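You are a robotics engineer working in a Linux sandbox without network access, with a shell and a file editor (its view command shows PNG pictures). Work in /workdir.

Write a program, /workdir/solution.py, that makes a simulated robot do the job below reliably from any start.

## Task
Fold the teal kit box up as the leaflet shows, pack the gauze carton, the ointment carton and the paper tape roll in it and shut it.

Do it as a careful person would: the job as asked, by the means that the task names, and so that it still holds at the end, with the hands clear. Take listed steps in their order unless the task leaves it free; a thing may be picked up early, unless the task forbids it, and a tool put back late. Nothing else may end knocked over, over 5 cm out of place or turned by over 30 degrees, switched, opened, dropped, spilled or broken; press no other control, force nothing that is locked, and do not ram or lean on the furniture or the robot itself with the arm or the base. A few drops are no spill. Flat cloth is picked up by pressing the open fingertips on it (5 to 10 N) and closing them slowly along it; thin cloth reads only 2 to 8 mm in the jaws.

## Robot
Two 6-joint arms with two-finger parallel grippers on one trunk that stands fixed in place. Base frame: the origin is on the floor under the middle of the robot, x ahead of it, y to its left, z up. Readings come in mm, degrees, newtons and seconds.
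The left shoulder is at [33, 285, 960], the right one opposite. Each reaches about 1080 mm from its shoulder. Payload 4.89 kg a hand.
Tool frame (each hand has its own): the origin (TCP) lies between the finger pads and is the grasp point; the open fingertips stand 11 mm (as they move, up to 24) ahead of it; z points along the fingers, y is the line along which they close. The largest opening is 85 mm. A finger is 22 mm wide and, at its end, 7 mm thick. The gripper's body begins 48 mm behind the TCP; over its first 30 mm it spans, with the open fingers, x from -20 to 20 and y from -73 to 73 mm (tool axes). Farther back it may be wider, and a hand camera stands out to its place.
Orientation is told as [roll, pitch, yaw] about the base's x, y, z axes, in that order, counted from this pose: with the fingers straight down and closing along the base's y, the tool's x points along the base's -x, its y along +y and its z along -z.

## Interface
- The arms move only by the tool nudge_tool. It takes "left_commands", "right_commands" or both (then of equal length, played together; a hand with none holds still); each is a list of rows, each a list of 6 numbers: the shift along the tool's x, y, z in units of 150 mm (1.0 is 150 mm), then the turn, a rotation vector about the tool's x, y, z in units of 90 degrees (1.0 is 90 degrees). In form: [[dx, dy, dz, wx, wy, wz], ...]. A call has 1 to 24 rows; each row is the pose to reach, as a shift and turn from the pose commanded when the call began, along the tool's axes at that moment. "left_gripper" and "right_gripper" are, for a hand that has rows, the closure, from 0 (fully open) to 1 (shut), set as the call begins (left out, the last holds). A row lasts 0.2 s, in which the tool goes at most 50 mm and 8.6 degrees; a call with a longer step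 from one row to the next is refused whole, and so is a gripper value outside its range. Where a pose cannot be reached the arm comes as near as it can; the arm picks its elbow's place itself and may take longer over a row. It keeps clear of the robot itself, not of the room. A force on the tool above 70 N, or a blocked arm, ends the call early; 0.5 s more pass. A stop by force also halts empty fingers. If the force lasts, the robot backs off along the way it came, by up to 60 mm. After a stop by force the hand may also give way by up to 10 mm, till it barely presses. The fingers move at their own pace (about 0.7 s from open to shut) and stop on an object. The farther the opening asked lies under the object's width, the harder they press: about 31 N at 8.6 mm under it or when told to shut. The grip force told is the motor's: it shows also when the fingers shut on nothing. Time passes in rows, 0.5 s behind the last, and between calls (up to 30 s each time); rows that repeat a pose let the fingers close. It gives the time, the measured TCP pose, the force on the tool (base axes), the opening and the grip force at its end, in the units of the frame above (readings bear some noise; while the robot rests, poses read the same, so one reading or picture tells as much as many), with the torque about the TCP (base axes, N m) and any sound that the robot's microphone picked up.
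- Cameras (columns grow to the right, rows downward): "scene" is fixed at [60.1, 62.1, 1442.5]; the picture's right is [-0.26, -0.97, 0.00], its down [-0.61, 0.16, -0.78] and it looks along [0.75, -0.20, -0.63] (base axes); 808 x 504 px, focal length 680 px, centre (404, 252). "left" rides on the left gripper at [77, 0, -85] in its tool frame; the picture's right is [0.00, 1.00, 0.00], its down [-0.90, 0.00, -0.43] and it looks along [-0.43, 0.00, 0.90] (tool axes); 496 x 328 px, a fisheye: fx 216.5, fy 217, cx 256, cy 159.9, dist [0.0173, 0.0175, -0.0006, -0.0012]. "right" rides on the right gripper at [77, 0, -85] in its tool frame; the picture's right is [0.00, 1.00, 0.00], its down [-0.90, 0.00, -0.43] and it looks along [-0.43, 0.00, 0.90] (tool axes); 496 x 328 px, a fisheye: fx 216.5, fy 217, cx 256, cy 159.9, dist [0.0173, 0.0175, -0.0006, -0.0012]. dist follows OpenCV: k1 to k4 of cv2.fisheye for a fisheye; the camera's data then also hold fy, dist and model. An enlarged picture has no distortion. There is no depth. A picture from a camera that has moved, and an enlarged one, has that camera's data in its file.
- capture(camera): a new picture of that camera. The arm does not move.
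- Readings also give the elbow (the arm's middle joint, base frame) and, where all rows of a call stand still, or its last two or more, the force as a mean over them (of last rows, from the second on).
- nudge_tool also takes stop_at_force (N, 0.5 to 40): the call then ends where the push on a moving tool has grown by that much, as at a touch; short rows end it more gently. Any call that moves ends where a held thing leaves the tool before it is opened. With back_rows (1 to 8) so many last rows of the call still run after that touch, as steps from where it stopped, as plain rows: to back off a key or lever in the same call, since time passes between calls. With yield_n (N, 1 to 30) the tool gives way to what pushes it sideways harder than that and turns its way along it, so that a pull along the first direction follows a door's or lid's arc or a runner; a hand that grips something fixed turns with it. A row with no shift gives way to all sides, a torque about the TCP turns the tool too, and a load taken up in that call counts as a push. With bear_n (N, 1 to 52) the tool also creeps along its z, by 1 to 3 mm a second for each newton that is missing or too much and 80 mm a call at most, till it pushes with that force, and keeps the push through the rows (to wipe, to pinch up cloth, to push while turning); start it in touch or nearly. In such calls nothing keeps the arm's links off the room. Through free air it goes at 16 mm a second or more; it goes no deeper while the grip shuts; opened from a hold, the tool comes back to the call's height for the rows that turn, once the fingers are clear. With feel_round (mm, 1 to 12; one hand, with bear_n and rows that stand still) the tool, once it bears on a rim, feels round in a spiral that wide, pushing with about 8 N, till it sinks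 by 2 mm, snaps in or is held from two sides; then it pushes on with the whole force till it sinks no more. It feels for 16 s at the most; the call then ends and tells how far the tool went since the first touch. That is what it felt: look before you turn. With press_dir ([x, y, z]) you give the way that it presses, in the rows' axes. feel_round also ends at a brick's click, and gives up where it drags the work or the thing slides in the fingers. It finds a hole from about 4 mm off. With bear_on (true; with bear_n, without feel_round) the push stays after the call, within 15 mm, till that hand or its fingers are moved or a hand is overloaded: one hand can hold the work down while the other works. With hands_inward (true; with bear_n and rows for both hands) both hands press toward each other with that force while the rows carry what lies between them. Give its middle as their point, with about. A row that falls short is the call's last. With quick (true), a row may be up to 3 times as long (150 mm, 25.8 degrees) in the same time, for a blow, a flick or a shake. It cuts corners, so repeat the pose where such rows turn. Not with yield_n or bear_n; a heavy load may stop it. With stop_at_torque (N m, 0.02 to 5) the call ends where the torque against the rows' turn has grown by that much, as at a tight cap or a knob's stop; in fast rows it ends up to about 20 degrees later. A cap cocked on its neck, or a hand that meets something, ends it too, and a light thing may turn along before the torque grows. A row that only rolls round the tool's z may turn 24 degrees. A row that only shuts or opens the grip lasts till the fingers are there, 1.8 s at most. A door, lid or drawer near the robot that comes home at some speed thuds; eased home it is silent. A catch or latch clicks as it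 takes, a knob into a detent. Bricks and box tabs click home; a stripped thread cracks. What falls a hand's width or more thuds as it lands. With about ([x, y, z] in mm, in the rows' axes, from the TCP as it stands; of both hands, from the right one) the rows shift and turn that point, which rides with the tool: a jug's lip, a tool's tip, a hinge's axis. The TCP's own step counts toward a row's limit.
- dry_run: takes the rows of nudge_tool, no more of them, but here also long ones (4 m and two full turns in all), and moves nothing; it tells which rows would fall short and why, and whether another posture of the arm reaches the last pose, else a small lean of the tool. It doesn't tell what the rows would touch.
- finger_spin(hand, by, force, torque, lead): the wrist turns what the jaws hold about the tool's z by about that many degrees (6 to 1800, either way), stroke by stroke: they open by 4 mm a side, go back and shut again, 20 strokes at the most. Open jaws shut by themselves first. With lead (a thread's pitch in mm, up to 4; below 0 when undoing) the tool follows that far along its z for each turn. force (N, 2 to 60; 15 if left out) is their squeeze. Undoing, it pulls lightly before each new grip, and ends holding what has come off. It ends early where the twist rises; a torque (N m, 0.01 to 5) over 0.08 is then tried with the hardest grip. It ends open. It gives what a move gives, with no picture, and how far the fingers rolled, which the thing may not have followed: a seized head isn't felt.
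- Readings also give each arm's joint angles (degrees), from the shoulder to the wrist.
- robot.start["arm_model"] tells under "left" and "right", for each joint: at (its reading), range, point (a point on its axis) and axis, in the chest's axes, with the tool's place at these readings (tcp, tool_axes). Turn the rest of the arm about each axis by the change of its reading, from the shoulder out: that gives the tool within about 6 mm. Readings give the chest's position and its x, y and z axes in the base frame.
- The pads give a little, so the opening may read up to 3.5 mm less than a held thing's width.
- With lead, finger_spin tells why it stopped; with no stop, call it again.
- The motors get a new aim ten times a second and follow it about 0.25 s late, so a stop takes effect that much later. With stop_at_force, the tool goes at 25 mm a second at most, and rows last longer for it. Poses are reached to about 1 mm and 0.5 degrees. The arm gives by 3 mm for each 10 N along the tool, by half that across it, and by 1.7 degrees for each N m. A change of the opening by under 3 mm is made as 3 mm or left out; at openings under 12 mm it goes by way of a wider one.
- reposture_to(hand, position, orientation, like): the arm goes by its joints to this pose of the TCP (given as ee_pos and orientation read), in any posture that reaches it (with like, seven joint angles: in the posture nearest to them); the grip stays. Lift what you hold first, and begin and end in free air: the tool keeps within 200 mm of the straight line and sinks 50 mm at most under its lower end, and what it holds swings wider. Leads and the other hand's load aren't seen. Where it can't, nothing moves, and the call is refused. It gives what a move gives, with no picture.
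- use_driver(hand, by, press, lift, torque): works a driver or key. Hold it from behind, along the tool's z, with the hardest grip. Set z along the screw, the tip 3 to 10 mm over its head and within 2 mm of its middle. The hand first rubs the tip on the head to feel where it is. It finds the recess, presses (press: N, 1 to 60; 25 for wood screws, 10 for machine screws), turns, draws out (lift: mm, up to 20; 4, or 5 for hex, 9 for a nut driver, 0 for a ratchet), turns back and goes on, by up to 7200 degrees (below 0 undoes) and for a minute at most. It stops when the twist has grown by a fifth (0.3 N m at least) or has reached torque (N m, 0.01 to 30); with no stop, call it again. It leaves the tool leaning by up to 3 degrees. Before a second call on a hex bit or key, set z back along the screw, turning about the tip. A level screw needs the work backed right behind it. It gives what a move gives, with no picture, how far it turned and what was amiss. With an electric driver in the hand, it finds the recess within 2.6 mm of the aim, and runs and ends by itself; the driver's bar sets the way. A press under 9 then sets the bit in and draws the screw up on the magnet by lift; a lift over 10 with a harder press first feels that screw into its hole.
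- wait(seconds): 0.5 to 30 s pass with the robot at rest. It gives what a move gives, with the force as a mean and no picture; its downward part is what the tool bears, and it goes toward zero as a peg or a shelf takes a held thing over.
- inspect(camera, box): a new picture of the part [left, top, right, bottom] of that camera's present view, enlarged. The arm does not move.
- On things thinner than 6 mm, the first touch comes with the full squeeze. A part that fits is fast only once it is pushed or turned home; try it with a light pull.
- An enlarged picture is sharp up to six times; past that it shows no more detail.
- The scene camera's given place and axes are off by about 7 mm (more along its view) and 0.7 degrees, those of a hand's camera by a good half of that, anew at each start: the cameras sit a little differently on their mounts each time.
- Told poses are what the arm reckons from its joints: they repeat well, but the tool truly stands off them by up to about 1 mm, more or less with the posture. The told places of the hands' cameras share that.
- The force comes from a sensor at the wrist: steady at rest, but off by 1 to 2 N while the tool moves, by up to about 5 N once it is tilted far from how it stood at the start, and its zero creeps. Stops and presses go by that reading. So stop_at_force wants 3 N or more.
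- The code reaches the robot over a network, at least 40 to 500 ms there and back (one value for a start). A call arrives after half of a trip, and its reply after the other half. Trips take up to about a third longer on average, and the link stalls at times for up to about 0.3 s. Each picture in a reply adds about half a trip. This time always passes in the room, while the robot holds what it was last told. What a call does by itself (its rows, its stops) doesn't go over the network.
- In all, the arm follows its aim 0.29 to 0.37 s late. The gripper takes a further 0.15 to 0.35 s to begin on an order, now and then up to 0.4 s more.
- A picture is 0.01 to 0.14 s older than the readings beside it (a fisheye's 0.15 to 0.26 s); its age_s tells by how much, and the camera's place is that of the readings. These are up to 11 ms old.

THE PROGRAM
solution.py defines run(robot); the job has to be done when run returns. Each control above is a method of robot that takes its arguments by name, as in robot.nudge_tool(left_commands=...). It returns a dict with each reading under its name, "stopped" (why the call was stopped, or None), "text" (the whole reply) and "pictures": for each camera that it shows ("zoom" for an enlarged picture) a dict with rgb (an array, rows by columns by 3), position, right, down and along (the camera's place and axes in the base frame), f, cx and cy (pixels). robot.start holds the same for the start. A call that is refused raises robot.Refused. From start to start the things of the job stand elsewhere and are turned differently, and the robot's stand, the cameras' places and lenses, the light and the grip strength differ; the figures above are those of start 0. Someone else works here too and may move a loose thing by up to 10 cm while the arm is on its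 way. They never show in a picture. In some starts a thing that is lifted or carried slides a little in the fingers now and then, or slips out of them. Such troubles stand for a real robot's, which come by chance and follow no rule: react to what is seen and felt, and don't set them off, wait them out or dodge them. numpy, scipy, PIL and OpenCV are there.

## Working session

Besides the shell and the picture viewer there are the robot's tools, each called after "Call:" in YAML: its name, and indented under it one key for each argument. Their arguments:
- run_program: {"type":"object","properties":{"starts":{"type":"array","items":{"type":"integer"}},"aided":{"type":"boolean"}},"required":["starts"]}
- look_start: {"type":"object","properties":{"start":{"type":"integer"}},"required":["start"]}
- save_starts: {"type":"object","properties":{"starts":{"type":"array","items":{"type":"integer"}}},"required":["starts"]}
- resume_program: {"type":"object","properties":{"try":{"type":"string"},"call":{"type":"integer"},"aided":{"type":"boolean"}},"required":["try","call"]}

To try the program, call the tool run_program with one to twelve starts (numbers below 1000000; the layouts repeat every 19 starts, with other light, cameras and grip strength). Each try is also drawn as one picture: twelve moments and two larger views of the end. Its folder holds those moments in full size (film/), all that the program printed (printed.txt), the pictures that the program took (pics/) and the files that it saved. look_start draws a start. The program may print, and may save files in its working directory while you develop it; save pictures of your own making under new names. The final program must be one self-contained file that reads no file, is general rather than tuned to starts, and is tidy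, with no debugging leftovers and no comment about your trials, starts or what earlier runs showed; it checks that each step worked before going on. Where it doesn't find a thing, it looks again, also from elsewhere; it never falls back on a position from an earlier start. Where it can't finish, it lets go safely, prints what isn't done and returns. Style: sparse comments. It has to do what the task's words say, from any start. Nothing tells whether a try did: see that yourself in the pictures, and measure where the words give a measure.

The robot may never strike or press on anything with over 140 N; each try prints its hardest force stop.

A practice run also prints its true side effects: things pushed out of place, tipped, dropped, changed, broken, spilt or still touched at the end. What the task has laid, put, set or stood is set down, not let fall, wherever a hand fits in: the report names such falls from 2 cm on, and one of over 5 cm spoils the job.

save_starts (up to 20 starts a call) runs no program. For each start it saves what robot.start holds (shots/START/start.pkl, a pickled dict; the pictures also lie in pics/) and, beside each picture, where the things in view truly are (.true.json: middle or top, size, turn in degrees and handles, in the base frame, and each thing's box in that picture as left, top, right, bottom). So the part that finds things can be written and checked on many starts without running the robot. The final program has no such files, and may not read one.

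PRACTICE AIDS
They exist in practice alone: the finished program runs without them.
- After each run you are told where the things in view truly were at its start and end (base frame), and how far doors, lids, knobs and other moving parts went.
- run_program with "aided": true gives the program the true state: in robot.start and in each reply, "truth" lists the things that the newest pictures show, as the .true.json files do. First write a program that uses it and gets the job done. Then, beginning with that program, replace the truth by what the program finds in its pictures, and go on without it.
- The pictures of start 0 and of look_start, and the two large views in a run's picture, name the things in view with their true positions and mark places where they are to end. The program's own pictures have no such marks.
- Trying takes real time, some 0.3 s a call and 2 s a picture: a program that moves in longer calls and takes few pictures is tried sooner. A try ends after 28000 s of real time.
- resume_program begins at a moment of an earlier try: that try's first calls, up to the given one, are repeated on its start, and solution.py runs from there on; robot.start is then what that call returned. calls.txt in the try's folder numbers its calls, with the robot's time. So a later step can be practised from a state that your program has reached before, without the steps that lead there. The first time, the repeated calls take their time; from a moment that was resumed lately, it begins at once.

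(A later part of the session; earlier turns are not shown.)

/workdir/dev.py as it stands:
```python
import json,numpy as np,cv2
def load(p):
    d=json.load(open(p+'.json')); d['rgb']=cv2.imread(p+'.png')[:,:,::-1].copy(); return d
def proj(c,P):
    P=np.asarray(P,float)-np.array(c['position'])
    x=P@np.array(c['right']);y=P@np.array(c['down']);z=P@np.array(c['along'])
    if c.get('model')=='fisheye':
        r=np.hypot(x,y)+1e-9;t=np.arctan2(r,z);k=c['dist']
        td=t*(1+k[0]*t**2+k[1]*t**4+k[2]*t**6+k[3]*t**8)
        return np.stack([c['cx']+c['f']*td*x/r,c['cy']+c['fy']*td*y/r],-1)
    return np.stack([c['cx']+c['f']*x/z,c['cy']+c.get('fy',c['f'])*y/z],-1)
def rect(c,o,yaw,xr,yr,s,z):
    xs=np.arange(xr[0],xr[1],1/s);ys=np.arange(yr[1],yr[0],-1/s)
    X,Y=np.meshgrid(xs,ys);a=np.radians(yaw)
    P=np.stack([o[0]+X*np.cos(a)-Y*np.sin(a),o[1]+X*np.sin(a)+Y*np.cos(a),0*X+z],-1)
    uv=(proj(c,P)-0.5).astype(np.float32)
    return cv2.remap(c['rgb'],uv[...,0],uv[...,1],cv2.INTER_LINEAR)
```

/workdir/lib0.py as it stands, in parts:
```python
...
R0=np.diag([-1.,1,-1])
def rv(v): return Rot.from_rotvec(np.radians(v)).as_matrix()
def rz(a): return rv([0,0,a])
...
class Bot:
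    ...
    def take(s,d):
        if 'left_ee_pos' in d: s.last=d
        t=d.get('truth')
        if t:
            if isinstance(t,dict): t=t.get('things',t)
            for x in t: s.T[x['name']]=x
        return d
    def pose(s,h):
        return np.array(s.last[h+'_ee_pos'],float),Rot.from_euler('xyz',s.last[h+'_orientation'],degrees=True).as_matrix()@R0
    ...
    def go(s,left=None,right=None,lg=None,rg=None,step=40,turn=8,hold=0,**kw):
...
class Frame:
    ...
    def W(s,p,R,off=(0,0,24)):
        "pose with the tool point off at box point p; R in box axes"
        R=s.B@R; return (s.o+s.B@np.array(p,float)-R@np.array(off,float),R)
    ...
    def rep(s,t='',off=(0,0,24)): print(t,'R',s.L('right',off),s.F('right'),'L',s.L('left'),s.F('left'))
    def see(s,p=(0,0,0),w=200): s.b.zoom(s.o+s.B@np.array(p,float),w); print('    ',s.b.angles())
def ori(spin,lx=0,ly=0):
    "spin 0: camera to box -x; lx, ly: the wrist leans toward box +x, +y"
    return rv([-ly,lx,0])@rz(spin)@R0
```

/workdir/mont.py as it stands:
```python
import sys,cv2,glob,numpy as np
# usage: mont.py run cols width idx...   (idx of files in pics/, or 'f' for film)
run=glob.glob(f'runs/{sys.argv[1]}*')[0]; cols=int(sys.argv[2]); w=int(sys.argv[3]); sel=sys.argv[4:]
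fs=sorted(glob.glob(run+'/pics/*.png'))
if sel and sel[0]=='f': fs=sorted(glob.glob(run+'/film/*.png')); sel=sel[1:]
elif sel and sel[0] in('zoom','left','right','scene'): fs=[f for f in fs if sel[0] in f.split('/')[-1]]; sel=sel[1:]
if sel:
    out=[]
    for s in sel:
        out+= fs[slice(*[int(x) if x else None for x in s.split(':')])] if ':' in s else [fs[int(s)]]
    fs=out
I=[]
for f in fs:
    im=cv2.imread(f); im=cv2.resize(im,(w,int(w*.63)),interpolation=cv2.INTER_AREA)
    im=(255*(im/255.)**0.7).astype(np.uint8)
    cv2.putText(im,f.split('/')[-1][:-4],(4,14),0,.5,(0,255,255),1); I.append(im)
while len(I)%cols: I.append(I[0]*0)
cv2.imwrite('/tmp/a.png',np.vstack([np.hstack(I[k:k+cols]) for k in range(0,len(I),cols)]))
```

```bash
cd /workdir; cat > exp/e2.py <<'E'
def run(robot):
    b=Bot(robot); f=Frame(b,(729,-20),-131)
    b.go(left=f.W((-40,-30,-6),rv([0,-25,0])@rv([20,0,0])@rz(180)@R0),hold=1)
    R=ori(270,3); s=np.sign(R[0,1]); off=(0,42.5*s,11)
    b.go(right=[f.W((150,0,25),R,off)],rg=0,hold=3)
    b.go(right=f.W((143,0,5),R,off))
    b.go(right=f.W((143,0,-0.5),R,off),hold=1); f.rep('down',off)
    b.go(right=f.W((135,0,-0.5),R,off),step=4,hold=1); f.rep('in',off)
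    def P(x,z,lean,roll): return f.W((x,0,z),rv([0,lean,0])@rv([roll,0,0])@ori(270),off)
    def S(t): f.rep(t,off); f.see((120,0,0),120)
    b.go(right=P(133,8,3,0),step=2,hold=2); S('lift')
    b.go(right=P(133,7,3,-20),turn=4,hold=2); S('roll')
    b.go(right=P(133,7,25,-20),turn=4,hold=2); S('lean')
    b.go(right=P(132,10,40,-20),turn=4,hold=2); S('lean')
    for x,z in ((125,14),(118,17),(110,20),(100,22),(90,24)):
        b.go(right=P(x,z,40,-20),step=3,hold=2); S('in')
    b.go(right=P(135,24,40,-20),step=10,hold=2); S('out')
    robot.wait(seconds=10); f.see((120,0,0),120)
E
cat lib0.py exp/e2.py > solution.py
```

```text
(no output)
```

Call:
resume_program:
  try: "003_start0"
  call: 6
  aided: true

```text
start 0: the program ran to its end; ended at 52 s after 28 calls; force stops 0; side effects: w kit is still touched; picture: runs/011_start0/film.png
truly, at the start (base frame, mm): teal kit box middle [728.0, -20.0, 741.0], turned -131.0 degrees; gauze carton middle [924.0, -357.0, 751.0], turned -38.0 degrees; teal kit box inside top [730.0, -21.0, 743.0], turned -131.0 degrees; ointment carton middle [1105.0, -297.0, 750.0], turned 153.0 degrees; paper tape roll middle [734.0, 243.0, 749.0], turned -72.0 degrees; teal kit box inner wall middle [613.0, 79.0, 741.0], turned to 0.0 degrees (shut 90.0, open 0.0); teal kit box left front ear middle [728.0, 132.0, 741.0], turned to -0.0 degrees (shut 90.0, open 0.0); teal kit box wall top middle [633.0, 62.0, 741.0], turned to -0.0 degrees (shut 90.0, open 0.0); teal kit box front wall middle [654.0, 44.0, 741.0], turned to -0.0 degrees (shut 90.0, open 0.0); teal kit box right back ear middle [727.0, -172.0, 741.0], turned to 0.0 degrees (shut 90.0, open 0.0); teal kit box right lid wing middle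 [807.0, -227.0, 741.0], turned to 0.0 degrees (shut 90.0, open 0.0); teal kit box left side middle [804.0, 67.0, 741.0], turned to 0.0 degrees (shut 90.0, open 0.0); teal kit box right side middle [653.0, -108.0, 741.0], turned to 0.0 degrees (shut 90.0, open 0.0); teal kit box right front ear middle [577.0, -43.0, 741.0], turned to -0.0 degrees (shut 90.0, open 0.0); teal kit box back wall middle [803.0, -84.0, 741.0], turned to -0.0 degrees (shut 90.0, open 0.0); teal kit box lid middle [873.0, -145.0, 741.0], turned to 0.0 degrees (shut 90.0, open 0.0)
truly, at the end (base frame, mm): teal kit box middle [742.0, -7.0, 741.0], turned -129.0 degrees; gauze carton middle [924.0, -357.0, 751.0], turned -38.0 degrees; teal kit box inside top [743.0, -8.0, 743.0], turned -129.0 degrees; ointment carton middle [1105.0, -297.0, 750.0], turned 153.0 degrees; paper tape roll middle [734.0, 243.0, 749.0], turned -72.0 degrees; teal kit box right side middle [670.0, -97.0, 743.0], turned to 2.6 degrees (shut 90.0, open 0.0); teal kit box front wall middle [665.0, 54.0, 742.0], turned to 0.1 degrees (shut 90.0, open 0.0); teal kit box left side middle [814.0, 84.0, 742.0], turned to 0.0 degrees (shut 90.0, open 0.0); teal kit box wall top middle [643.0, 71.0, 742.0], turned to -0.0 degrees (shut 90.0, open 0.0); teal kit box left front ear middle [735.0, 146.0, 742.0], turned to 0.0 degrees (shut 90.0, open 0.0); teal kit box right front ear middle [591.0, -35.0, 743.0], turned to 0.0 degrees (shut 90.0, open 0.0); teal kit box right back ear middle [746.0, -158.0, 743.0], turned to 0.0 degrees (shut 90.0, open 0.0); teal kit box inner wall middle [622.0, 88.0, 742.0], turned to -0.0 degrees (shut 90.0, open 0.0); teal kit box back wall middle [818.0, -68.0, 742.0], turned to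 0.0 degrees (shut 90.0, open 0.0); teal kit box left back ear middle [890.0, 23.0, 742.0], turned to 0.0 degrees (shut 90.0, open 0.0); teal kit box right lid wing middle [828.0, -210.0, 742.0], turned to 0.0 degrees (shut 90.0, open 0.0)
truly, parts that move: teal kit box inner wall turns from 90 (shut) to 0 (open) degrees: 0 at the start, 0 to 0 on the way, -0 at the end; teal kit box left front ear turns from 90 (shut) to 0 (open) degrees: -0 at the start, -0 to -0 on the way, 0 at the end; teal kit box wall top turns from 90 (shut) to 0 (open) degrees: -0 at the start, -0 to -0 on the way, -0 at the end; teal kit box front wall turns from 90 (shut) to 0 (open) degrees: -0 at the start, -0 to 0.1 on the way, 0.1 at the end; teal kit box right back ear turns from 90 (shut) to 0 (open) degrees: 0 at the start, 0 to 0 on the way, 0 at the end; teal kit box right lid wing turns from 90 (shut) to 0 (open) degrees: 0 at the start, 0 to 0 on the way, 0 at the end; teal kit box left side turns from 90 (shut) to 0 (open) degrees: 0 at the start, 0 to 0 on the way, 0 at the end; teal kit box right side turns from 90 (shut) to 0 (open) degrees: 0 at the start, 0 to 17.8 on the way, 2.6 at the end
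down R [143.6   0.2   0.9] [ 0.  -0.8  3.5] L [-39.5 -30.1   7.8] [ 5.4 -5.3 28.5]
in R [138.2   0.3   0.5] [ 9.6 -0.1  5.3] L [-40.3 -29.7   7.9] [ 4.  -4.1 27.8]
lift R [136.2   0.6   6.6] [ 8.6  2.3 -0.9] L [-41.4 -29.9   7.8] [ 1.5 -4.8 27.6]
     rs=7 box [730.0, -19.0, 741.0] -131.0 t0
roll R [136.1   0.2   6. ] [ 7.2  1.8 -0.8] L [-42.  -29.8   7.6] [ 0.1 -4.2 27.5]
     rs=3 box [731.0, -19.0, 741.0] -130.0 t0
lean R [136.1   0.7   6.1] [ 9.   1.4 -0.7] L [-42.2 -29.7   7.6] [-1.  -3.6 27.1]
     rs=3 box [732.0, -18.0, 741.0] -130.0 t0
lean R [136.1   1.3   9.1] [11.7  2.5 -0.8] L [-42.5 -29.6   7.6] [-1.7 -3.6 27.1]
     rs=6 box [732.0, -18.0, 741.0] -130.0 t0
in R [131.2   2.1  12.9] [17.8  2.2 -0.6] L [-45.2 -30.5   7.7] [-7.5 -5.6 26.3]
     rs=11 box [734.0, -15.0, 741.0] -130.0 t0
in R [126.3   3.   17.2] [23.7  3.1  1.4] L [-46.9 -30.7   7.6] [-11.1  -6.   25.8]
     rs=16 box [737.0, -12.0, 741.0] -129.0 t0
in R [118.9   3.2  20.5] [25.3  4.6  3.4] L [-47.1 -30.6   7.6] [-11.6  -5.7  25. ]
     rs=18 box [741.0, -7.0, 741.0] -129.0 t0
in R [99.8  0.1 21.8] [ 3.1 -1.1  0. ] L [-46.3 -30.5   7.7] [-9.  -5.3 26.2]
     rs=3 box [742.0, -6.0, 741.0] -128.0 t0
in R [90.3  0.2 23.6] [ 3.  -1.2 -0.1] L [-46.1 -30.5   7.7] [-9.3 -5.3 26.2]
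     rs=3 box [742.0, -6.0, 741.0] -128.0 t0
out R [134.9   0.4  23.9] [ 2.7 -1.3 -0.3] L [-46.1 -30.5   7.7] [-8.6 -4.7 26.2]
     rs=3 box [742.0, -6.0, 741.0] -128.0 t0
     rs=3 box [742.0, -7.0, 741.0] -129.0 t0
```

```bash
cd /workdir; cat > exp/e2.py <<'E'
def run(robot):
    b=Bot(robot); f=Frame(b,(729,-20),-131)
    R=ori(180,0)
    b.go(left=f.W((-40,-30,20),ori(180,-10,-10)),right=f.W((230,0,20),ori(180,20)))
    b.go(left=f.W((-20,40,10),ori(180,0)))
    b.go(left=f.W((-20,40,0),ori(180,0)),hold=1); f.rep('press')
    b.go(left=f.W((25,40,0),ori(180,0)),step=5); f.rep('drag'); f.see()
    t=b.T['teal kit box']; f=Frame(b,t['centre'],t['yaw'])
    b.go(left=f.W((-20,40,10),ori(180,0)))
    b.go(left=f.W((-30,-10,12),ori(180,-25,-20)))
    b.go(left=f.W((-30,-10,-5),ori(180,-25,-20)),hold=1); f.rep('press')
    def S(t): f.rep(t,off); f.see((120,0,0),120)
    off=(-11,0,24)
    def P(th,r=36,lean=45): 
        a=np.radians(th); return f.W((91.5+r*np.cos(a)+1.4*np.sin(a),0,1.4+r*np.sin(a)-1.4*np.cos(a)),ori(180,lean),off)
    b.go(right=[f.W((160,0,-8),ori(180,45),off)]); S('pre')
    b.go(right=P(-8),step=10); S('under')
    for th in (20,35,50,70,90):
        b.go(right=[P(t,36,45) for t in np.linspace(max(th-40,0),th,5)],hold=2); S(th)
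        b.go(right=[P(t,36,45) for t in np.linspace(th,max(th-60,-5),5)],hold=2); S('back')
E
cat lib0.py exp/e2.py > solution.py
```

```text
(no output)
```

Call:
resume_program:
  try: "003_start0"
  call: 6
  aided: true

```text
start 0: the program ran to its end; ended at 49 s after 33 calls; force stops 0; side effects: w kit is still touched; picture: runs/012_start0/film.png
truly, at the start (base frame, mm): teal kit box middle [728.0, -20.0, 741.0], turned -131.0 degrees; gauze carton middle [924.0, -357.0, 751.0], turned -38.0 degrees; teal kit box inside top [730.0, -21.0, 743.0], turned -131.0 degrees; ointment carton middle [1105.0, -297.0, 750.0], turned 153.0 degrees; paper tape roll middle [734.0, 243.0, 749.0], turned -72.0 degrees; teal kit box inner wall middle [613.0, 79.0, 741.0], turned to 0.0 degrees (shut 90.0, open 0.0); teal kit box left front ear middle [728.0, 132.0, 741.0], turned to -0.0 degrees (shut 90.0, open 0.0); teal kit box wall top middle [633.0, 62.0, 741.0], turned to -0.0 degrees (shut 90.0, open 0.0); teal kit box front wall middle [654.0, 44.0, 741.0], turned to -0.0 degrees (shut 90.0, open 0.0); teal kit box right back ear middle [727.0, -172.0, 741.0], turned to 0.0 degrees (shut 90.0, open 0.0); teal kit box right lid wing middle [807.0, -227.0, 741.0], turned to 0.0 degrees (shut 90.0, open 0.0); teal kit box left side middle [804.0, 67.0, 741.0], turned to 0.0 degrees (shut 90.0, open 0.0); teal kit box right side middle [653.0, -108.0, 741.0], turned to 0.0 degrees (shut 90.0, open 0.0); teal kit box right front ear middle [577.0, -43.0, 741.0], turned to -0.0 degrees (shut 90.0, open 0.0); teal kit box back wall middle [803.0, -84.0, 741.0], turned to -0.0 degrees (shut 90.0, open 0.0); teal kit box lid middle [873.0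, -145.0, 741.0], turned to 0.0 degrees (shut 90.0, open 0.0)
truly, at the end (base frame, mm): teal kit box middle [707.0, -50.0, 741.0], turned -130.0 degrees; gauze carton middle [924.0, -357.0, 751.0], turned -38.0 degrees; teal kit box inside top [708.0, -51.0, 743.0], turned -130.0 degrees; ointment carton middle [1105.0, -297.0, 750.0], turned 153.0 degrees; paper tape roll middle [734.0, 243.0, 749.0], turned -72.0 degrees; teal kit box right side middle [637.0, -133.0, 758.0], turned to 43.6 degrees (shut 90.0, open 0.0); teal kit box left side middle [781.0, 39.0, 742.0], turned to 0.0 degrees (shut 90.0, open 0.0); teal kit box front wall middle [631.0, 13.0, 742.0], turned to 0.0 degrees (shut 90.0, open 0.0); teal kit box right front ear middle [560.0, -69.0, 758.0], turned to 0.0 degrees (shut 90.0, open 0.0); teal kit box right back ear middle [712.0, -196.0, 758.0], turned to 0.0 degrees (shut 90.0, open 0.0); teal kit box left front ear middle [704.0, 103.0, 742.0], turned to 0.0 degrees (shut 90.0, open 0.0); teal kit box wall top middle [610.0, 31.0, 742.0], turned to 0.0 degrees (shut 90.0, open 0.0); teal kit box back wall middle [782.0, -112.0, 741.0], turned to 0.0 degrees (shut 90.0, open 0.0); teal kit box left back ear middle [856.0, -23.0, 742.0], turned to 0.0 degrees (shut 90.0, open 0.0); teal kit box inner wall middle [590.0, 48.0, 742.0], turned to 0.0 degrees (shut 90.0, open 0.0); teal kit box right lid wing middle [789.0, -255.0, 742.0], turned to 0.0 degrees (shut 90.0, open 0.0)
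truly, parts that move: teal kit box inner wall turns from 90 (shut) to 0 (open) degrees: 0 at the start, 0 to 0 on the way, 0 at the end; teal kit box left front ear turns from 90 (shut) to 0 (open) degrees: -0 at the start, -0 to -0 on the way, 0 at the end; teal kit box wall top turns from 90 (shut) to 0 (open) degrees: -0 at the start, -0 to -0 on the way, 0 at the end; teal kit box front wall turns from 90 (shut) to 0 (open) degrees: -0 at the start, -0 to -0 on the way, 0 at the end; teal kit box right back ear turns from 90 (shut) to 0 (open) degrees: 0 at the start, 0 to 0 on the way, 0 at the end; teal kit box right lid wing turns from 90 (shut) to 0 (open) degrees: 0 at the start, 0 to 0 on the way, 0 at the end; teal kit box left side turns from 90 (shut) to 0 (open) degrees: 0 at the start, 0 to 0 on the way, 0 at the end; teal kit box right side turns from 90 (shut) to 0 (open) degrees: 0 at the start, 0 to 86.6 on the way, 43.6 at the end
press R [230.7   0.2  20.6] [ 1.7 -0.4  0. ] L [-19.9  39.6   3.2] [ 0.4 -1.9  8.4]
drag R [230.6   0.2  20.5] [ 1.7 -0.7  0. ] L [23.7 40.4  3.3] [-2.6 -0.   7.1]
      box [705.0, -49.0, 741.0] -130.0 t0
press R [192.9  -4.6  20.9] [ 1.5 -0.3 -0.1] L [-30.5  -9.8   7.5] [ 3.9 -8.4 27. ]
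pre R [160.5   0.   -8.2] [ 3.5 -0.4  0.2] L [-30.5  -9.7   7.5] [ 3.8 -7.8 26.9]
      box [705.0, -49.0, 741.0] -130.0 t0
under R [128.4  -0.   -5.4] [ 7.5 -0.4 -0.1] L [-30.7  -9.6   7.5] [ 3.2 -7.2 26.8]
     rs=6 box [705.0, -49.0, 741.0] -130.0 t0
20 R [126.5   0.   12.9] [ 5.2 -1.5 -2.6] L [-30.8  -9.5   7.7] [ 2.9 -6.2 26.7]
     rs=25 box [706.0, -49.0, 741.0] -130.0 t0
back R [127.   -0.2  -3.3] [ 3.4 -0.6  0.7] L [-30.9  -9.3   7.7] [ 2.7 -5.7 26.3]
     rs=10 box [706.0, -49.0, 741.0] -130.0 t0
35 R [122.  -0.  20.] [ 5.8  0.7 -3.1] L [-31.   -9.2   7.7] [ 2.5 -5.8 26.5]
     rs=35 box [706.0, -50.0, 741.0] -130.0 t0
back R [127.8  -0.3  -3.1] [ 3.4 -1.2  0.7] L [-31.   -9.2   7.7] [ 2.6 -5.7 26.4]
     rs=15 box [706.0, -50.0, 741.0] -130.0 t0
50 R [115.9   0.2  27.2] [ 6.1 -0.4 -4.5] L [-31.1  -9.1   7.7] [ 2.4 -5.3 26.3]
     rs=48 box [706.0, -50.0, 741.0] -130.0 t0
back R [127.7   0.2  -3.3] [ 3.7 -0.5  0.5] L [-31.1  -9.    7.7] [ 2.1 -4.9 26. ]
     rs=22 box [706.0, -50.0, 741.0] -130.0 t0
70 R [106.2  -0.2  34.2] [ 7.9 -1.3 -1.9] L [-31.3  -8.7   7.7] [ 2.  -4.4 26. ]
     rs=66 box [707.0, -50.0, 741.0] -130.0 t0
back R [127.7   0.    6.4] [ 3.5 -0.6  0.4] L [-31.4  -8.6   7.7] [ 1.8 -4.5 26.1]
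     rs=32 box [707.0, -50.0, 741.0] -130.0 t0
90 R [94.1 -0.1 37.6] [ 7.5 -0.  -1.9] L [-31.4  -8.5   7.7] [ 1.8 -4.2 26.1]
     rs=87 box [707.0, -50.0, 741.0] -130.0 t0
back R [123.5   0.2  18.4] [ 3.3 -0.5  0.3] L [-31.4  -8.5   7.7] [ 1.7 -4.1 25.8]
     rs=44 box [707.0, -50.0, 741.0] -130.0 t0
```

```bash
cd /workdir; cat > exp/e2.py <<'E'
def run(robot):
    b=Bot(robot); f=Frame(b,(707,-50),-130)
    b.cmd['left']=b.pose('left')
    def S(t): f.rep(t,off); f.see((60,0,0),120)
    off=(-11,0,24)
    def P(th,r=36): 
        lean=float(np.interp(th,[60,120,180],[45,30,20]))
        a=np.radians(th); return f.W((91.5+r*np.cos(a)+1.4*np.sin(a),0,1.4+r*np.sin(a)-1.4*np.cos(a)),ori(180,lean),off)
    cur=30
    for th,w in ((90,0),(90,10),(110,0),(130,0),(150,0),(170,0),(170,10),(185,0)):
        b.go(right=[P(t) for t in np.linspace(cur,th,10)],hold=2); S(th)
        if w: b.take(robot.wait(seconds=w)); S('held')
        cur=th*0.4
        b.go(right=[P(t) for t in np.linspace(th,cur,10)],hold=2); S('back')
    b.take(robot.wait(seconds=30)); S('later')
E
cat lib0.py exp/e2.py > solution.py
```

```text
(no output)
```

Call:
resume_program:
  try: "012_start0"
  call: 33
  aided: true

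```text
start 0: the program ran to its end; ended at 148 s after 39 calls; force stops 0; side effects: w kit is still touched; picture: runs/013_start0/film.png
truly, at the start (base frame, mm): teal kit box middle [728.0, -20.0, 741.0], turned -131.0 degrees; gauze carton middle [924.0, -357.0, 751.0], turned -38.0 degrees; teal kit box inside top [730.0, -21.0, 743.0], turned -131.0 degrees; ointment carton middle [1105.0, -297.0, 750.0], turned 153.0 degrees; paper tape roll middle [734.0, 243.0, 749.0], turned -72.0 degrees; teal kit box inner wall middle [613.0, 79.0, 741.0], turned to 0.0 degrees (shut 90.0, open 0.0); teal kit box left front ear middle [728.0, 132.0, 741.0], turned to -0.0 degrees (shut 90.0, open 0.0); teal kit box wall top middle [633.0, 62.0, 741.0], turned to -0.0 degrees (shut 90.0, open 0.0); teal kit box front wall middle [654.0, 44.0, 741.0], turned to -0.0 degrees (shut 90.0, open 0.0); teal kit box right back ear middle [727.0, -172.0, 741.0], turned to 0.0 degrees (shut 90.0, open 0.0); teal kit box right lid wing middle [807.0, -227.0, 741.0], turned to 0.0 degrees (shut 90.0, open 0.0); teal kit box left side middle [804.0, 67.0, 741.0], turned to 0.0 degrees (shut 90.0, open 0.0); teal kit box right side middle [653.0, -108.0, 741.0], turned to 0.0 degrees (shut 90.0, open 0.0); teal kit box right front ear middle [577.0, -43.0, 741.0], turned to -0.0 degrees (shut 90.0, open 0.0); teal kit box back wall middle [803.0, -84.0, 741.0], turned to -0.0 degrees (shut 90.0, open 0.0); teal kit box lid middle [873.0, -145.0, 741.0], turned to 0.0 degrees (shut 90.0, open 0.0)
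truly, at the end (base frame, mm): teal kit box middle [708.0, -49.0, 741.0], turned -130.0 degrees; gauze carton middle [924.0, -357.0, 751.0], turned -38.0 degrees; teal kit box inside top [710.0, -50.0, 743.0], turned -130.0 degrees; ointment carton middle [1105.0, -297.0, 750.0], turned 153.0 degrees; paper tape roll middle [734.0, 243.0, 749.0], turned -72.0 degrees; teal kit box right side middle [652.0, -118.0, 766.0], turned to 95.3 degrees (shut 90.0, open 0.0); teal kit box left side middle [782.0, 40.0, 742.0], turned to 0.0 degrees (shut 90.0, open 0.0); teal kit box front wall middle [633.0, 14.0, 742.0], turned to 0.0 degrees (shut 90.0, open 0.0); teal kit box right front ear middle [568.0, -74.0, 767.0], turned to -42.2 degrees (shut 90.0, open 0.0); teal kit box right back ear middle [710.0, -190.0, 767.0], turned to -42.2 degrees (shut 90.0, open 0.0); teal kit box left front ear middle [705.0, 104.0, 742.0], turned to -0.0 degrees (shut 90.0, open 0.0); teal kit box wall top middle [612.0, 31.0, 742.0], turned to -0.0 degrees (shut 90.0, open 0.0); teal kit box back wall middle [784.0, -112.0, 741.0], turned to 0.0 degrees (shut 90.0, open 0.0); teal kit box left back ear middle [857.0, -22.0, 742.0], turned to 0.0 degrees (shut 90.0, open 0.0); teal kit box inner wall middle [591.0, 48.0, 742.0], turned to -0.0 degrees (shut 90.0, open 0.0); teal kit box right lid wing middle [791.0, -254.0, 742.0], turned to 0.0 degrees (shut 90.0, open 0.0)
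truly, parts that move: teal kit box inner wall turns from 90 (shut) to 0 (open) degrees: 0 at the start, 0 to 0 on the way, -0 at the end; teal kit box left front ear turns from 90 (shut) to 0 (open) degrees: -0 at the start, -0 to -0 on the way, -0 at the end; teal kit box wall top turns from 90 (shut) to 0 (open) degrees: -0 at the start, -0 to -0 on the way, -0 at the end; teal kit box front wall turns from 90 (shut) to 0 (open) degrees: -0 at the start, -0 to -0 on the way, 0 at the end; teal kit box right back ear turns from 90 (shut) to 0 (open) degrees: 0 at the start, -77.1 to 0 on the way, -42.2 at the end; teal kit box right lid wing turns from 90 (shut) to 0 (open) degrees: 0 at the start, 0 to 0 on the way, 0 at the end; teal kit box left side turns from 90 (shut) to 0 (open) degrees: 0 at the start, 0 to 0 on the way, 0 at the end; teal kit box right side turns from 90 (shut) to 0 (open) degrees: 0 at the start, 0 to 160.4 on the way, 95.3 at the end
7.0, -50.0, 741.0] -130.0 t0
back R [121.   -0.3  22. ] [ 3.2 -0.6  0.2] L [-30.8 -10.7   7.7] [ 1.7 -3.8 26. ]
     rs=46 box [707.0, -50.0, 741.0] -130.0 t0
90 R [93.   0.1 37.9] [ 6.  -0.7 -1.3] L [-30.9 -10.6   7.7] [ 1.5 -3.6 25.8]
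     rs=89 box [707.0, -50.0, 741.0] -130.0 t0
held R [92.8  0.2 38.1] [ 5.6 -0.4 -1. ] L [-31.1 -10.3   7.7] [ 1.3 -3.1 25.6]
     rs=89 box [707.0, -49.0, 741.0] -130.0 t0
back R [120.8   0.1  21.8] [ 3.6 -0.7  0.5] L [-31.1 -10.3   7.6] [ 1.  -3.1 25.7]
     rs=51 box [707.0, -49.0, 741.0] -130.0 t0
110 R [80.7  0.  36.7] [ 6.4 -0.6 -0.6] L [-31.2 -10.2   7.7] [ 1.1 -2.9 25.6]
     rs=108 box [707.0, -49.0, 741.0] -130.0 t0
back R [117.6   0.6  25.7] [ 3.1 -0.7  0.7] L [-31.2 -10.2   7.6] [ 0.5 -2.8 25.5]
     rs=57 box [707.0, -49.0, 741.0] -130.0 t0
130 R [69.3  0.2 31.3] [ 6.  -0.3  1. ] L [-31.3 -10.1   7.6] [ 0.5 -2.6 25.6]
     rs=128 box [707.0, -49.0, 741.0] -130.0 t0
back R [113.8  -0.2  29.3] [ 3.2 -0.7  0.3] L [-31.3 -10.2   7.6] [ 0.9 -2.8 25.5]
     rs=67 box [707.0, -49.0, 741.0] -130.0 t0
150 R [62.7  0.1 24.9] [10.6 -2.2  8.5] L [-31.4 -10.    7.7] [ 0.2 -1.9 24.9]
     rbe=-17 rfe=-17 rs=143 box [708.0, -49.0, 741.0] -130.0 t0
back R [109.6  -0.   32.2] [ 3.6 -0.7  0.5] L [-31.3 -10.1   7.6] [ 0.5 -2.5 25.3]
     rbe=-5 rfe=-5 rs=76 box [708.0, -49.0, 741.0] -130.0 t0
170 R [58.2  0.2 17.9] [14.6 -1.5 16.5] L [-31.9 -10.3   7.7] [-1.3 -1.7 24.3]
     rbe=-60 rfe=-60 rs=156 box [708.0, -49.0, 741.0] -130.0 t0
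back R [105.5   0.1  34.8] [ 3.2 -0.6  0.3] L [-32.  -10.3   7.7] [-0.7 -2.3 25. ]
     rbe=-32 rfe=-32 rs=85 box [708.0, -49.0, 741.0] -130.0 t0
170 R [57.6  0.1 16. ] [10.8 -1.4 14.6] L [-32.  -10.2   7.8] [-1.4 -1.2 24.3]
     rbe=-70 rfe=-70 rs=158 box [708.0, -49.0, 741.0] -130.0 t0
held R [57.1  0.3 16. ] [ 9.9 -0.6 14.2] L [-32.3 -10.2   7.8] [-2.  -1.2 24. ]
     rbe=-71 rfe=-71 rs=158 box [708.0, -49.0, 741.0] -130.0 t0
back R [105.3  -0.   35. ] [ 3.1 -0.8  0.2] L [-32.2 -10.2   7.7] [-1.4 -1.9 25. ]
     rbe=-40 rfe=-40 rs=95 box [708.0, -49.0, 741.0] -130.0 t0
185 R [56.8  0.3 14.9] [14.  -4.1 32.5] L [-32.3 -10.2   7.8] [-2.4  0.2 23.1]
     rbe=-77 rfe=-77 rs=160 box [708.0, -49.0, 741.0] -130.0 t0
back R [101.6  -0.2  36.1] [ 3.1 -0.8  0.4] L [-32.3 -10.1   7.7] [-1.5 -1.8 24.8]
     rbe=-42 rfe=-42 rs=95 box [708.0, -49.0, 741.0] -130.0 t0
later R [101.5  -0.3  36.1] [ 3.  -0.9  0.4] L [-32.2 -10.    7.7] [-1.2 -1.1 24.9]
     rbe=-42 rfe=-42 rs=95 box [708.0, -49.0, 741.0] -130.0 t0
```

```bash
cd /workdir; python3 -c "import mujoco" ; pip list 2>/dev/null | head -40
python3 -c "
from dev import *
import pickle
L={1:(952,31,-45),2:(640,646,1),3:(862,-47,-42),5:(931,-31,-46),6:(749,594,1),9:(869,-36,-45)}
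I=[]
for i,(x,y,a) in L.items():
    c=pickle.load(open(f'shots/{i}/start.pkl','rb'))['pictures']['scene']
    im=rect(c,(x,y),a,(-700,700),(-600,300),0.5,740)[:,:,::-1].copy()
    for X in range(-600,700,100): cv2.line(im,((X+700)//2,0),((X+700)//2,450),(0,0,255) if X else (0,255,255),1)
    for Y in range(-500,300,100): cv2.line(im,(0,(300-Y)//2),(700,(300-Y)//2),(0,0,255) if Y else (0,255,255),1)
    I.append(im)
cv2.imwrite('/tmp/a.png',np.vstack([np.hstack(I[k:k+2]) for k in (0,2,4)]))
"
```

```text
(no output)
```

View /tmp/a.png

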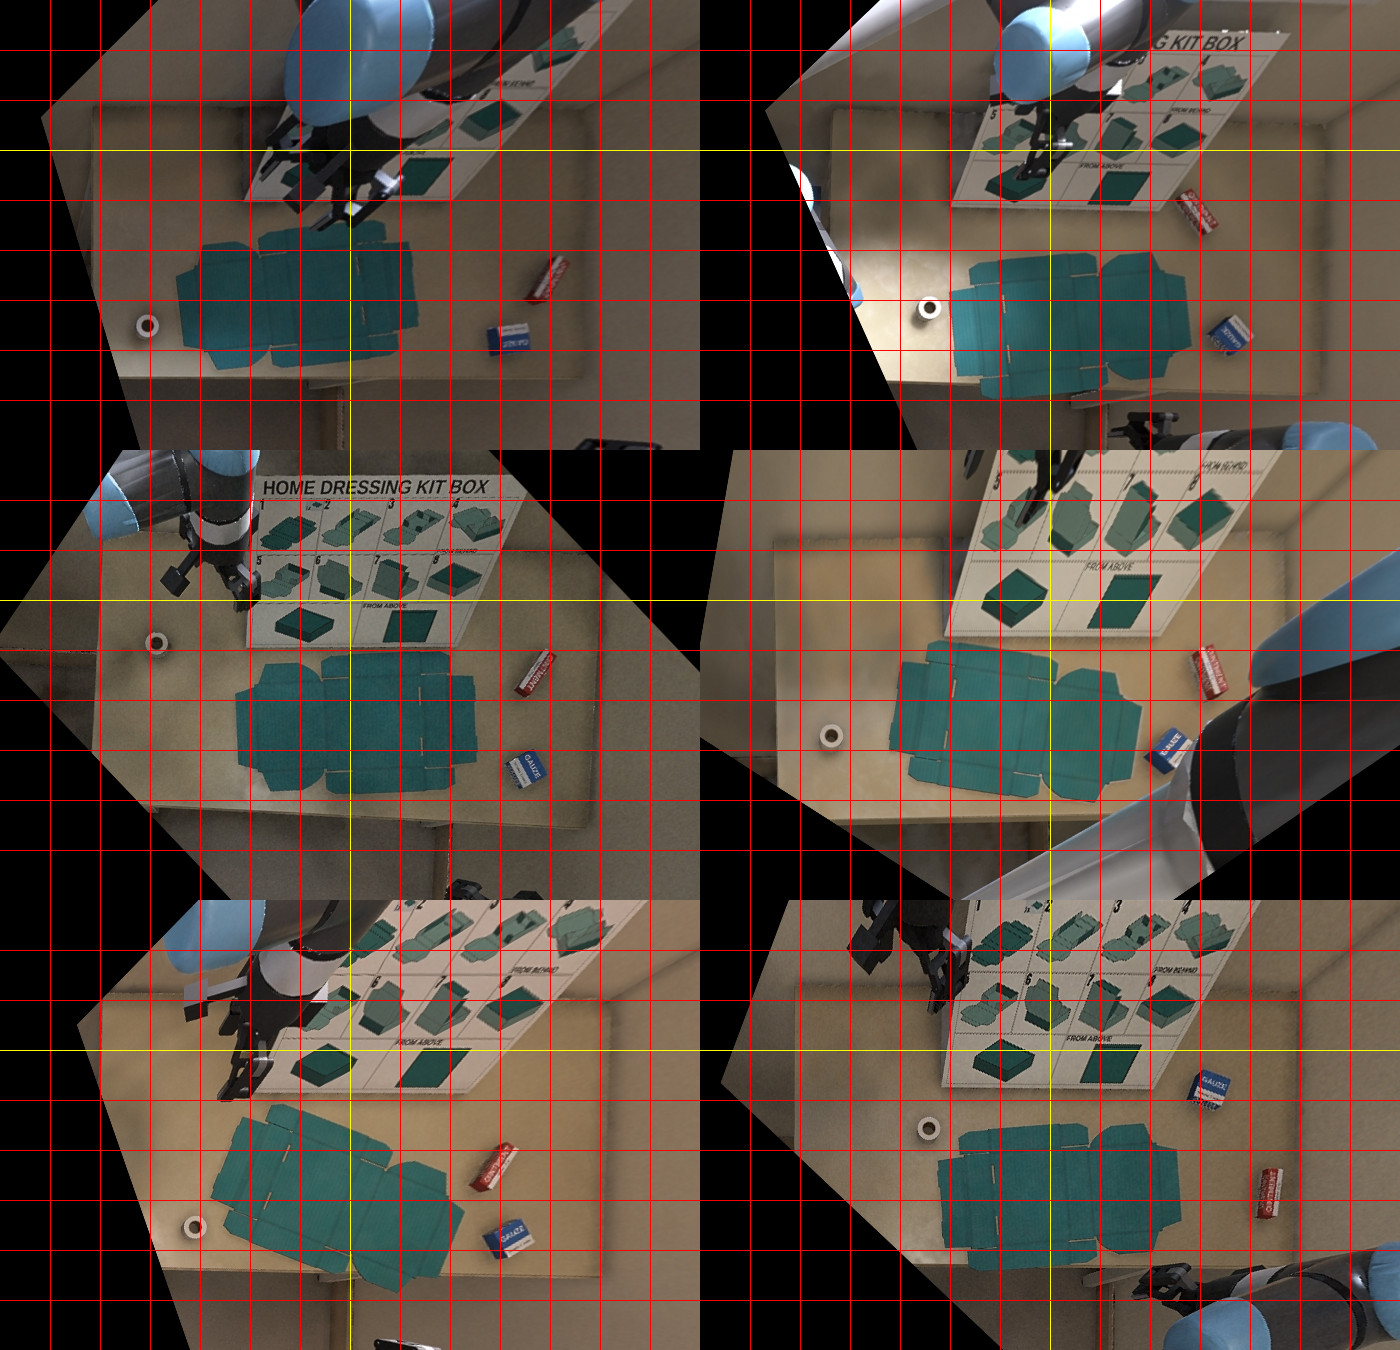

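```bash
cd /workdir; cat > kin.py <<'E'
import numpy as np,pickle
from scipy.spatial.transform import Rotation as Rot
d=pickle.load(open('shots/0/start.pkl','rb'))
np.set_printoptions(suppress=True,precision=2,linewidth=200)
for h in ('left','right'):
    m=d['arm_model'][h]; idx=[0,1,3,4,5,6]
    P=np.array(m['point'])[idx]; A=np.array(m['axis'])[idx]; q=np.array(m['at'])[idx]; tcp=np.array(m['tcp']); R=np.array(m['tool_axes']).T
    for i in range(6):
        Q=Rot.from_rotvec(-np.radians(q[i])*A[i]/np.linalg.norm(A[i])).as_matrix()
        P[i+1:]=(P[i+1:]-P[i])@Q.T+P[i]; A[i+1:]=A[i+1:]@Q.T; tcp=Q@(tcp-P[i])+P[i]; R=Q@R
    print(h);print(np.hstack([P,A]));print(tcp);print(R)
E
python3 kin.py; python3 -c "
from dev import *
import pickle
c=pickle.load(open('shots/0/start.pkl','rb'))['pictures']['scene']
im=rect(c,(728,-20),-131,(-250,250),(-350,450),1,740)[:,:,::-1].copy()
for X in range(-200,250,50): cv2.line(im,(X+250,0),(X+250,800),(0,0,255) if X else (0,255,255),1)
for Y in range(-300,450,100): cv2.line(im,(0,450-Y),(500,450-Y),(0,0,255) if Y else (0,255,255),1)
cv2.imwrite('/tmp/a.png',im)"
```

```text
left
[[ 60.   420.     0.     0.     0.    -1.  ]
 [ 60.01 281.99   0.     0.     1.     0.  ]
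 [ 60.01 413.02 424.98   0.     1.    -0.  ]
 [ 60.01 412.93 816.95  -0.    -1.    -0.  ]
 [ 59.98 286.02 816.95   1.    -0.    -0.  ]
 [160.02 186.07 816.94   0.     1.    -0.  ]]
[160.    43.97 817.  ]
[[-1.  0. -0.]
 [ 0. -0. -1.]
 [-0. -1.  0.]]
right
[[  60.   -420.      0.      0.      0.      1.  ]
 [  60.02 -282.03    0.      0.      1.      0.  ]
 [  60.05 -413.    425.      0.      1.      0.  ]
 [  60.12 -413.02  816.99   -0.     -1.     -0.  ]
 [  60.08 -285.95  816.99   -1.      0.     -0.  ]
 [ 160.13 -185.95  816.92   -0.      1.     -0.  ]]
[160.08 -43.95 816.97]
[[-1. -0. -0.]
 [-0.  0.  1.]
 [-0.  1. -0.]]
```

View /tmp/a.png

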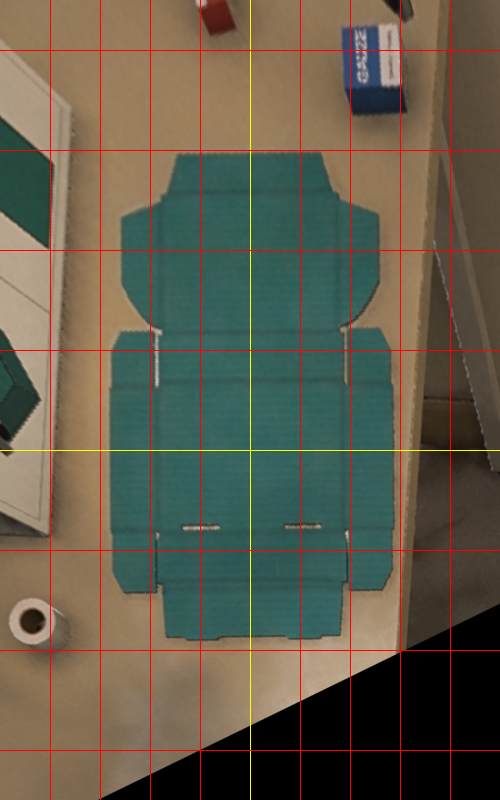

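```bash
cd /workdir; cat >> lib0.py <<'E'
def boxf(b):
    t=b.T['teal kit box']; return Frame(b,t['centre'],t['yaw'])
def arc_pose(f,sg,th,lean,ly=0,y=0,s=16,hx=91.5,L=48):
    "closed finger, narrow side, under a flap hinged at x=sg*hx"
    a=np.radians(th); ph=np.radians(90-lean)
    e=np.array([np.cos(a),np.sin(a)]); n=np.array([np.sin(a),-np.cos(a)])
    p=(L*e-s*np.array([np.cos(ph),np.sin(ph)]) if a<ph else (L-s)*e)+1.4*n+[hx,1.4]
    R=rv([0,sg*lean,0])@rv([-ly,0,0])@rz(180 if sg>0 else 0)@R0
    return f.W((sg*p[0],y,p[1]),R,(-11,0,24))
E
cat > exp/e3.py <<'E'
def run(robot):
    b=Bot(robot); f=Frame(b,(728,-20),-131)
    goal=Frame(b,(f.o+f.B@[102,-10,0])[:2],-134.4)
    TO=(0,0,11)
    R=ori(270)
    b.go(left=f.W((-60,-170,170),ori(0,-10,-15)),right=f.W((0,30,100),R,TO),lg=1,rg=0)
    for k in range(2):
        b.go(right=f.W((0,30,8),R,TO))
        b.go(right=f.W((0,30,0),R,TO),hold=1); f.rep('press',TO)
        b.go(right=goal.W((0,30,0),R,TO),step=8); goal.rep('drag',TO)
        b.go(right=goal.W((0,30,15),R,TO)); goal.see()
        f=boxf(b); print(goal.B.T@(f.o-goal.o))
    def saw(a,pre):
        Q=rv([0,a,0]); return f.W(np.array([56,0,0])+Q@[-14,20,2.8]-[0,0,pre],Q@R,TO)
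    b.go(right=saw(0,-8),left=f.W((-175,-20,70),arc_pose(f,-1,40,35,-15)[1]@np.eye(3) if 0 else ori(0,-30,-15)))
    b.go(right=saw(0,3),hold=1); f.rep('clamp',TO)
    p=arc_pose(f,-1,38,35,-15,-20)
    b.go(right=saw(13,3),left=(p[0]+f.B@[-30,0,5],p[1]),turn=3); f.rep('tilt',TO); f.see()
    b.go(left=p,step=8); f.rep('under',TO); f.see()
    b.go(right=saw(-2,8),turn=3,hold=1); f.rep('flat',TO); f.see()
    b.go(left=[arc_pose(f,-1,t,35 if t<90 else 35-(t-90)/4,-15,-20) for t in range(45,141,5)]); f.rep('arc',TO); f.see()
    b.take(robot.wait(seconds=15))
    b.go(left=[arc_pose(f,-1,t,35 if t<90 else 35-(t-90)/4,-15,-20) for t in range(130,59,-10)]); f.rep('back',TO); f.see()
E
cat lib0.py exp/e3.py > solution.py
```

```text
(no output)
```

Call:
run_program:
  starts: [0]
  aided: true

```text
start 0: the program ran to its end; ended at 49 s after 24 calls; force stops 0; side effects: w kit is still touched; picture: runs/014_start0/film.png
truly, at the start (base frame, mm): teal kit box middle [728.0, -20.0, 741.0], turned -131.0 degrees; gauze carton middle [924.0, -357.0, 751.0], turned -38.0 degrees; teal kit box inside top [730.0, -21.0, 743.0], turned -131.0 degrees; ointment carton middle [1105.0, -297.0, 750.0], turned 153.0 degrees; paper tape roll middle [734.0, 243.0, 749.0], turned -72.0 degrees; teal kit box inner wall middle [613.0, 79.0, 741.0], turned to 0.0 degrees (shut 90.0, open 0.0); teal kit box left front ear middle [728.0, 132.0, 741.0], turned to -0.0 degrees (shut 90.0, open 0.0); teal kit box wall top middle [633.0, 62.0, 741.0], turned to -0.0 degrees (shut 90.0, open 0.0); teal kit box front wall middle [654.0, 44.0, 741.0], turned to -0.0 degrees (shut 90.0, open 0.0); teal kit box right back ear middle [727.0, -172.0, 741.0],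 turned to 0.0 degrees (shut 90.0, open 0.0); teal kit box right lid wing middle [807.0, -227.0, 741.0], turned to 0.0 degrees (shut 90.0, open 0.0); teal kit box left side middle [804.0, 67.0, 741.0], turned to 0.0 degrees (shut 90.0, open 0.0); teal kit box right side middle [653.0, -108.0, 741.0], turned to 0.0 degrees (shut 90.0, open 0.0); teal kit box right front ear middle [577.0, -43.0, 741.0], turned to -0.0 degrees (shut 90.0, open 0.0); teal kit box back wall middle [803.0, -84.0, 741.0], turned to -0.0 degrees (shut 90.0, open 0.0); teal kit box lid middle [873.0, -145.0, 741.0], turned to 0.0 degrees (shut 90.0, open 0.0)
truly, at the end (base frame, mm): teal kit box middle [656.0, -90.0, 741.0], turned -132.0 degrees; gauze carton middle [924.0, -357.0, 751.0], turned -38.0 degrees; teal kit box inside top [658.0, -91.0, 743.0], turned -132.0 degrees; ointment carton middle [1105.0, -297.0, 750.0], turned 153.0 degrees; paper tape roll middle [734.0, 243.0, 749.0], turned -72.0 degrees; teal kit box left side middle [721.0, -19.0, 765.0], turned to 79.7 degrees (shut 90.0, open 0.0); teal kit box right side middle [579.0, -176.0, 742.0], turned to 0.0 degrees (shut 90.0, open 0.0); teal kit box left front ear middle [646.0, 48.0, 765.0], turned to -0.0 degrees (shut 90.0, open 0.0); teal kit box back wall middle [729.0, -156.0, 741.0], turned to 0.0 degrees (shut 90.0, open 0.0); teal kit box right back ear middle [651.0, -241.0, 742.0], turned to 0.0 degrees (shut 90.0, open 0.0); teal kit box front wall middle [583.0, -24.0, 742.0], turned to 0.0 degrees (shut 90.0, open 0.0); teal kit box left back ear middle [793.0, -85.0, 765.0], turned to -0.0 degrees (shut 90.0, open 0.0); teal kit box right front ear middle [505.0, -109.0, 742.0], turned to 0.0 degrees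 (shut 90.0, open 0.0); teal kit box wall top middle [563.0, -6.0, 742.0], turned to -0.0 degrees (shut 90.0, open 0.0); teal kit box inner wall middle [543.0, 12.0, 742.0], turned to -0.0 degrees (shut 90.0, open 0.0); teal kit box lid middle [798.0, -218.0, 742.0], turned to -0.0 degrees (shut 90.0, open 0.0)
truly, parts that move: teal kit box inner wall turns from 90 (shut) to 0 (open) degrees: 0 at the start, 0 to 0 on the way, -0 at the end; teal kit box left front ear turns from 90 (shut) to 0 (open) degrees: -0 at the start, -0 to -0 on the way, -0 at the end; teal kit box wall top turns from 90 (shut) to 0 (open) degrees: -0 at the start, -0 to -0 on the way, -0 at the end; teal kit box front wall turns from 90 (shut) to 0 (open) degrees: -0 at the start, -0 to -0 on the way, 0 at the end; teal kit box right back ear turns from 90 (shut) to 0 (open) degrees: 0 at the start, 0 to 0 on the way, 0 at the end; teal kit box right lid wing turns from 90 (shut) to 0 (open) degrees: 0 at the start, 0 to 0 on the way, 0 at the end; teal kit box left side turns from 90 (shut) to 0 (open) degrees: 0 at the start, 0 to 134.1 on the way, 79.7 at the end; teal kit box right side turns from 90 (shut) to 0 (open) degrees: 0 at the start, 0 to 0 on the way, 0 at the end
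press R [-0.1 29.7  3.4] [ 1.6 -1.   6.8] L [ -60.2 -170.1  170.7] [ 0.3 -0.5 -0.8]
drag R [-1.5 29.6  2.9] [-2.7 -0.3  5.6] L [-152.5 -169.4  170.6] [ 0.5 -0.4 -0.9]
      box [669.0, -78.0, 742.0] -131.0 t0
[-19.69397367   2.35973383   0.        ]
press R [-0.1 29.2  3.1] [ 1.8 -1.3  8. ] L [-142.5 -163.4  170.7] [ 0.4 -0.5 -0.9]
drag R [-1.4 30.1  3.3] [-1.8 -0.5  5. ] L [-152.4 -169.2  170.6] [ 0.1 -0.4 -0.8]
      box [658.0, -88.0, 742.0] -132.0 t0
[-4.85295013  1.49716776  0.        ]
clamp R [41.8 19.8  3.3] [ 1.8 -1.1  8.1] L [-174.6  -20.3   70.4] [-0.1 -0.6 -1.3]
tilt R [43.4 19.6  6.6] [ 2.1 -0.9  8.7] L [-159.8  -19.9   15.5] [-0.4 -0.2 -1.4]
      box [657.0, -89.0, 754.0] -132.0 t12
under R [43.4 19.6  6.6] [ 2.1 -0.8  8.6] L [-129.7  -20.1   10.6] [-0.6 -0.3 -1.6]
      box [657.0, -89.0, 754.0] -132.0 t12
flat R [40.1 20.   2.1] [-1.3  0.1 15.8] L [-130.2  -20.2    9.9] [-3.  -0.4 -1.6]
     ls=34 box [657.0, -89.0, 742.0] -132.0 t1
arc R [41.2 20.   1.8] [ 0.7  0.3 15.5] L [-78.3 -19.6  21.5] [-3.5 -1.9  2. ]
     ls=134 box [656.0, -90.0, 741.0] -132.0 t0
back R [41.4 20.   1.8] [ 1.4  0.2 16.4] L [-117.4  -20.3   22.3] [-0.  -0.1 -1.7]
     ls=80 box [656.0, -90.0, 741.0] -132.0 t0
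```

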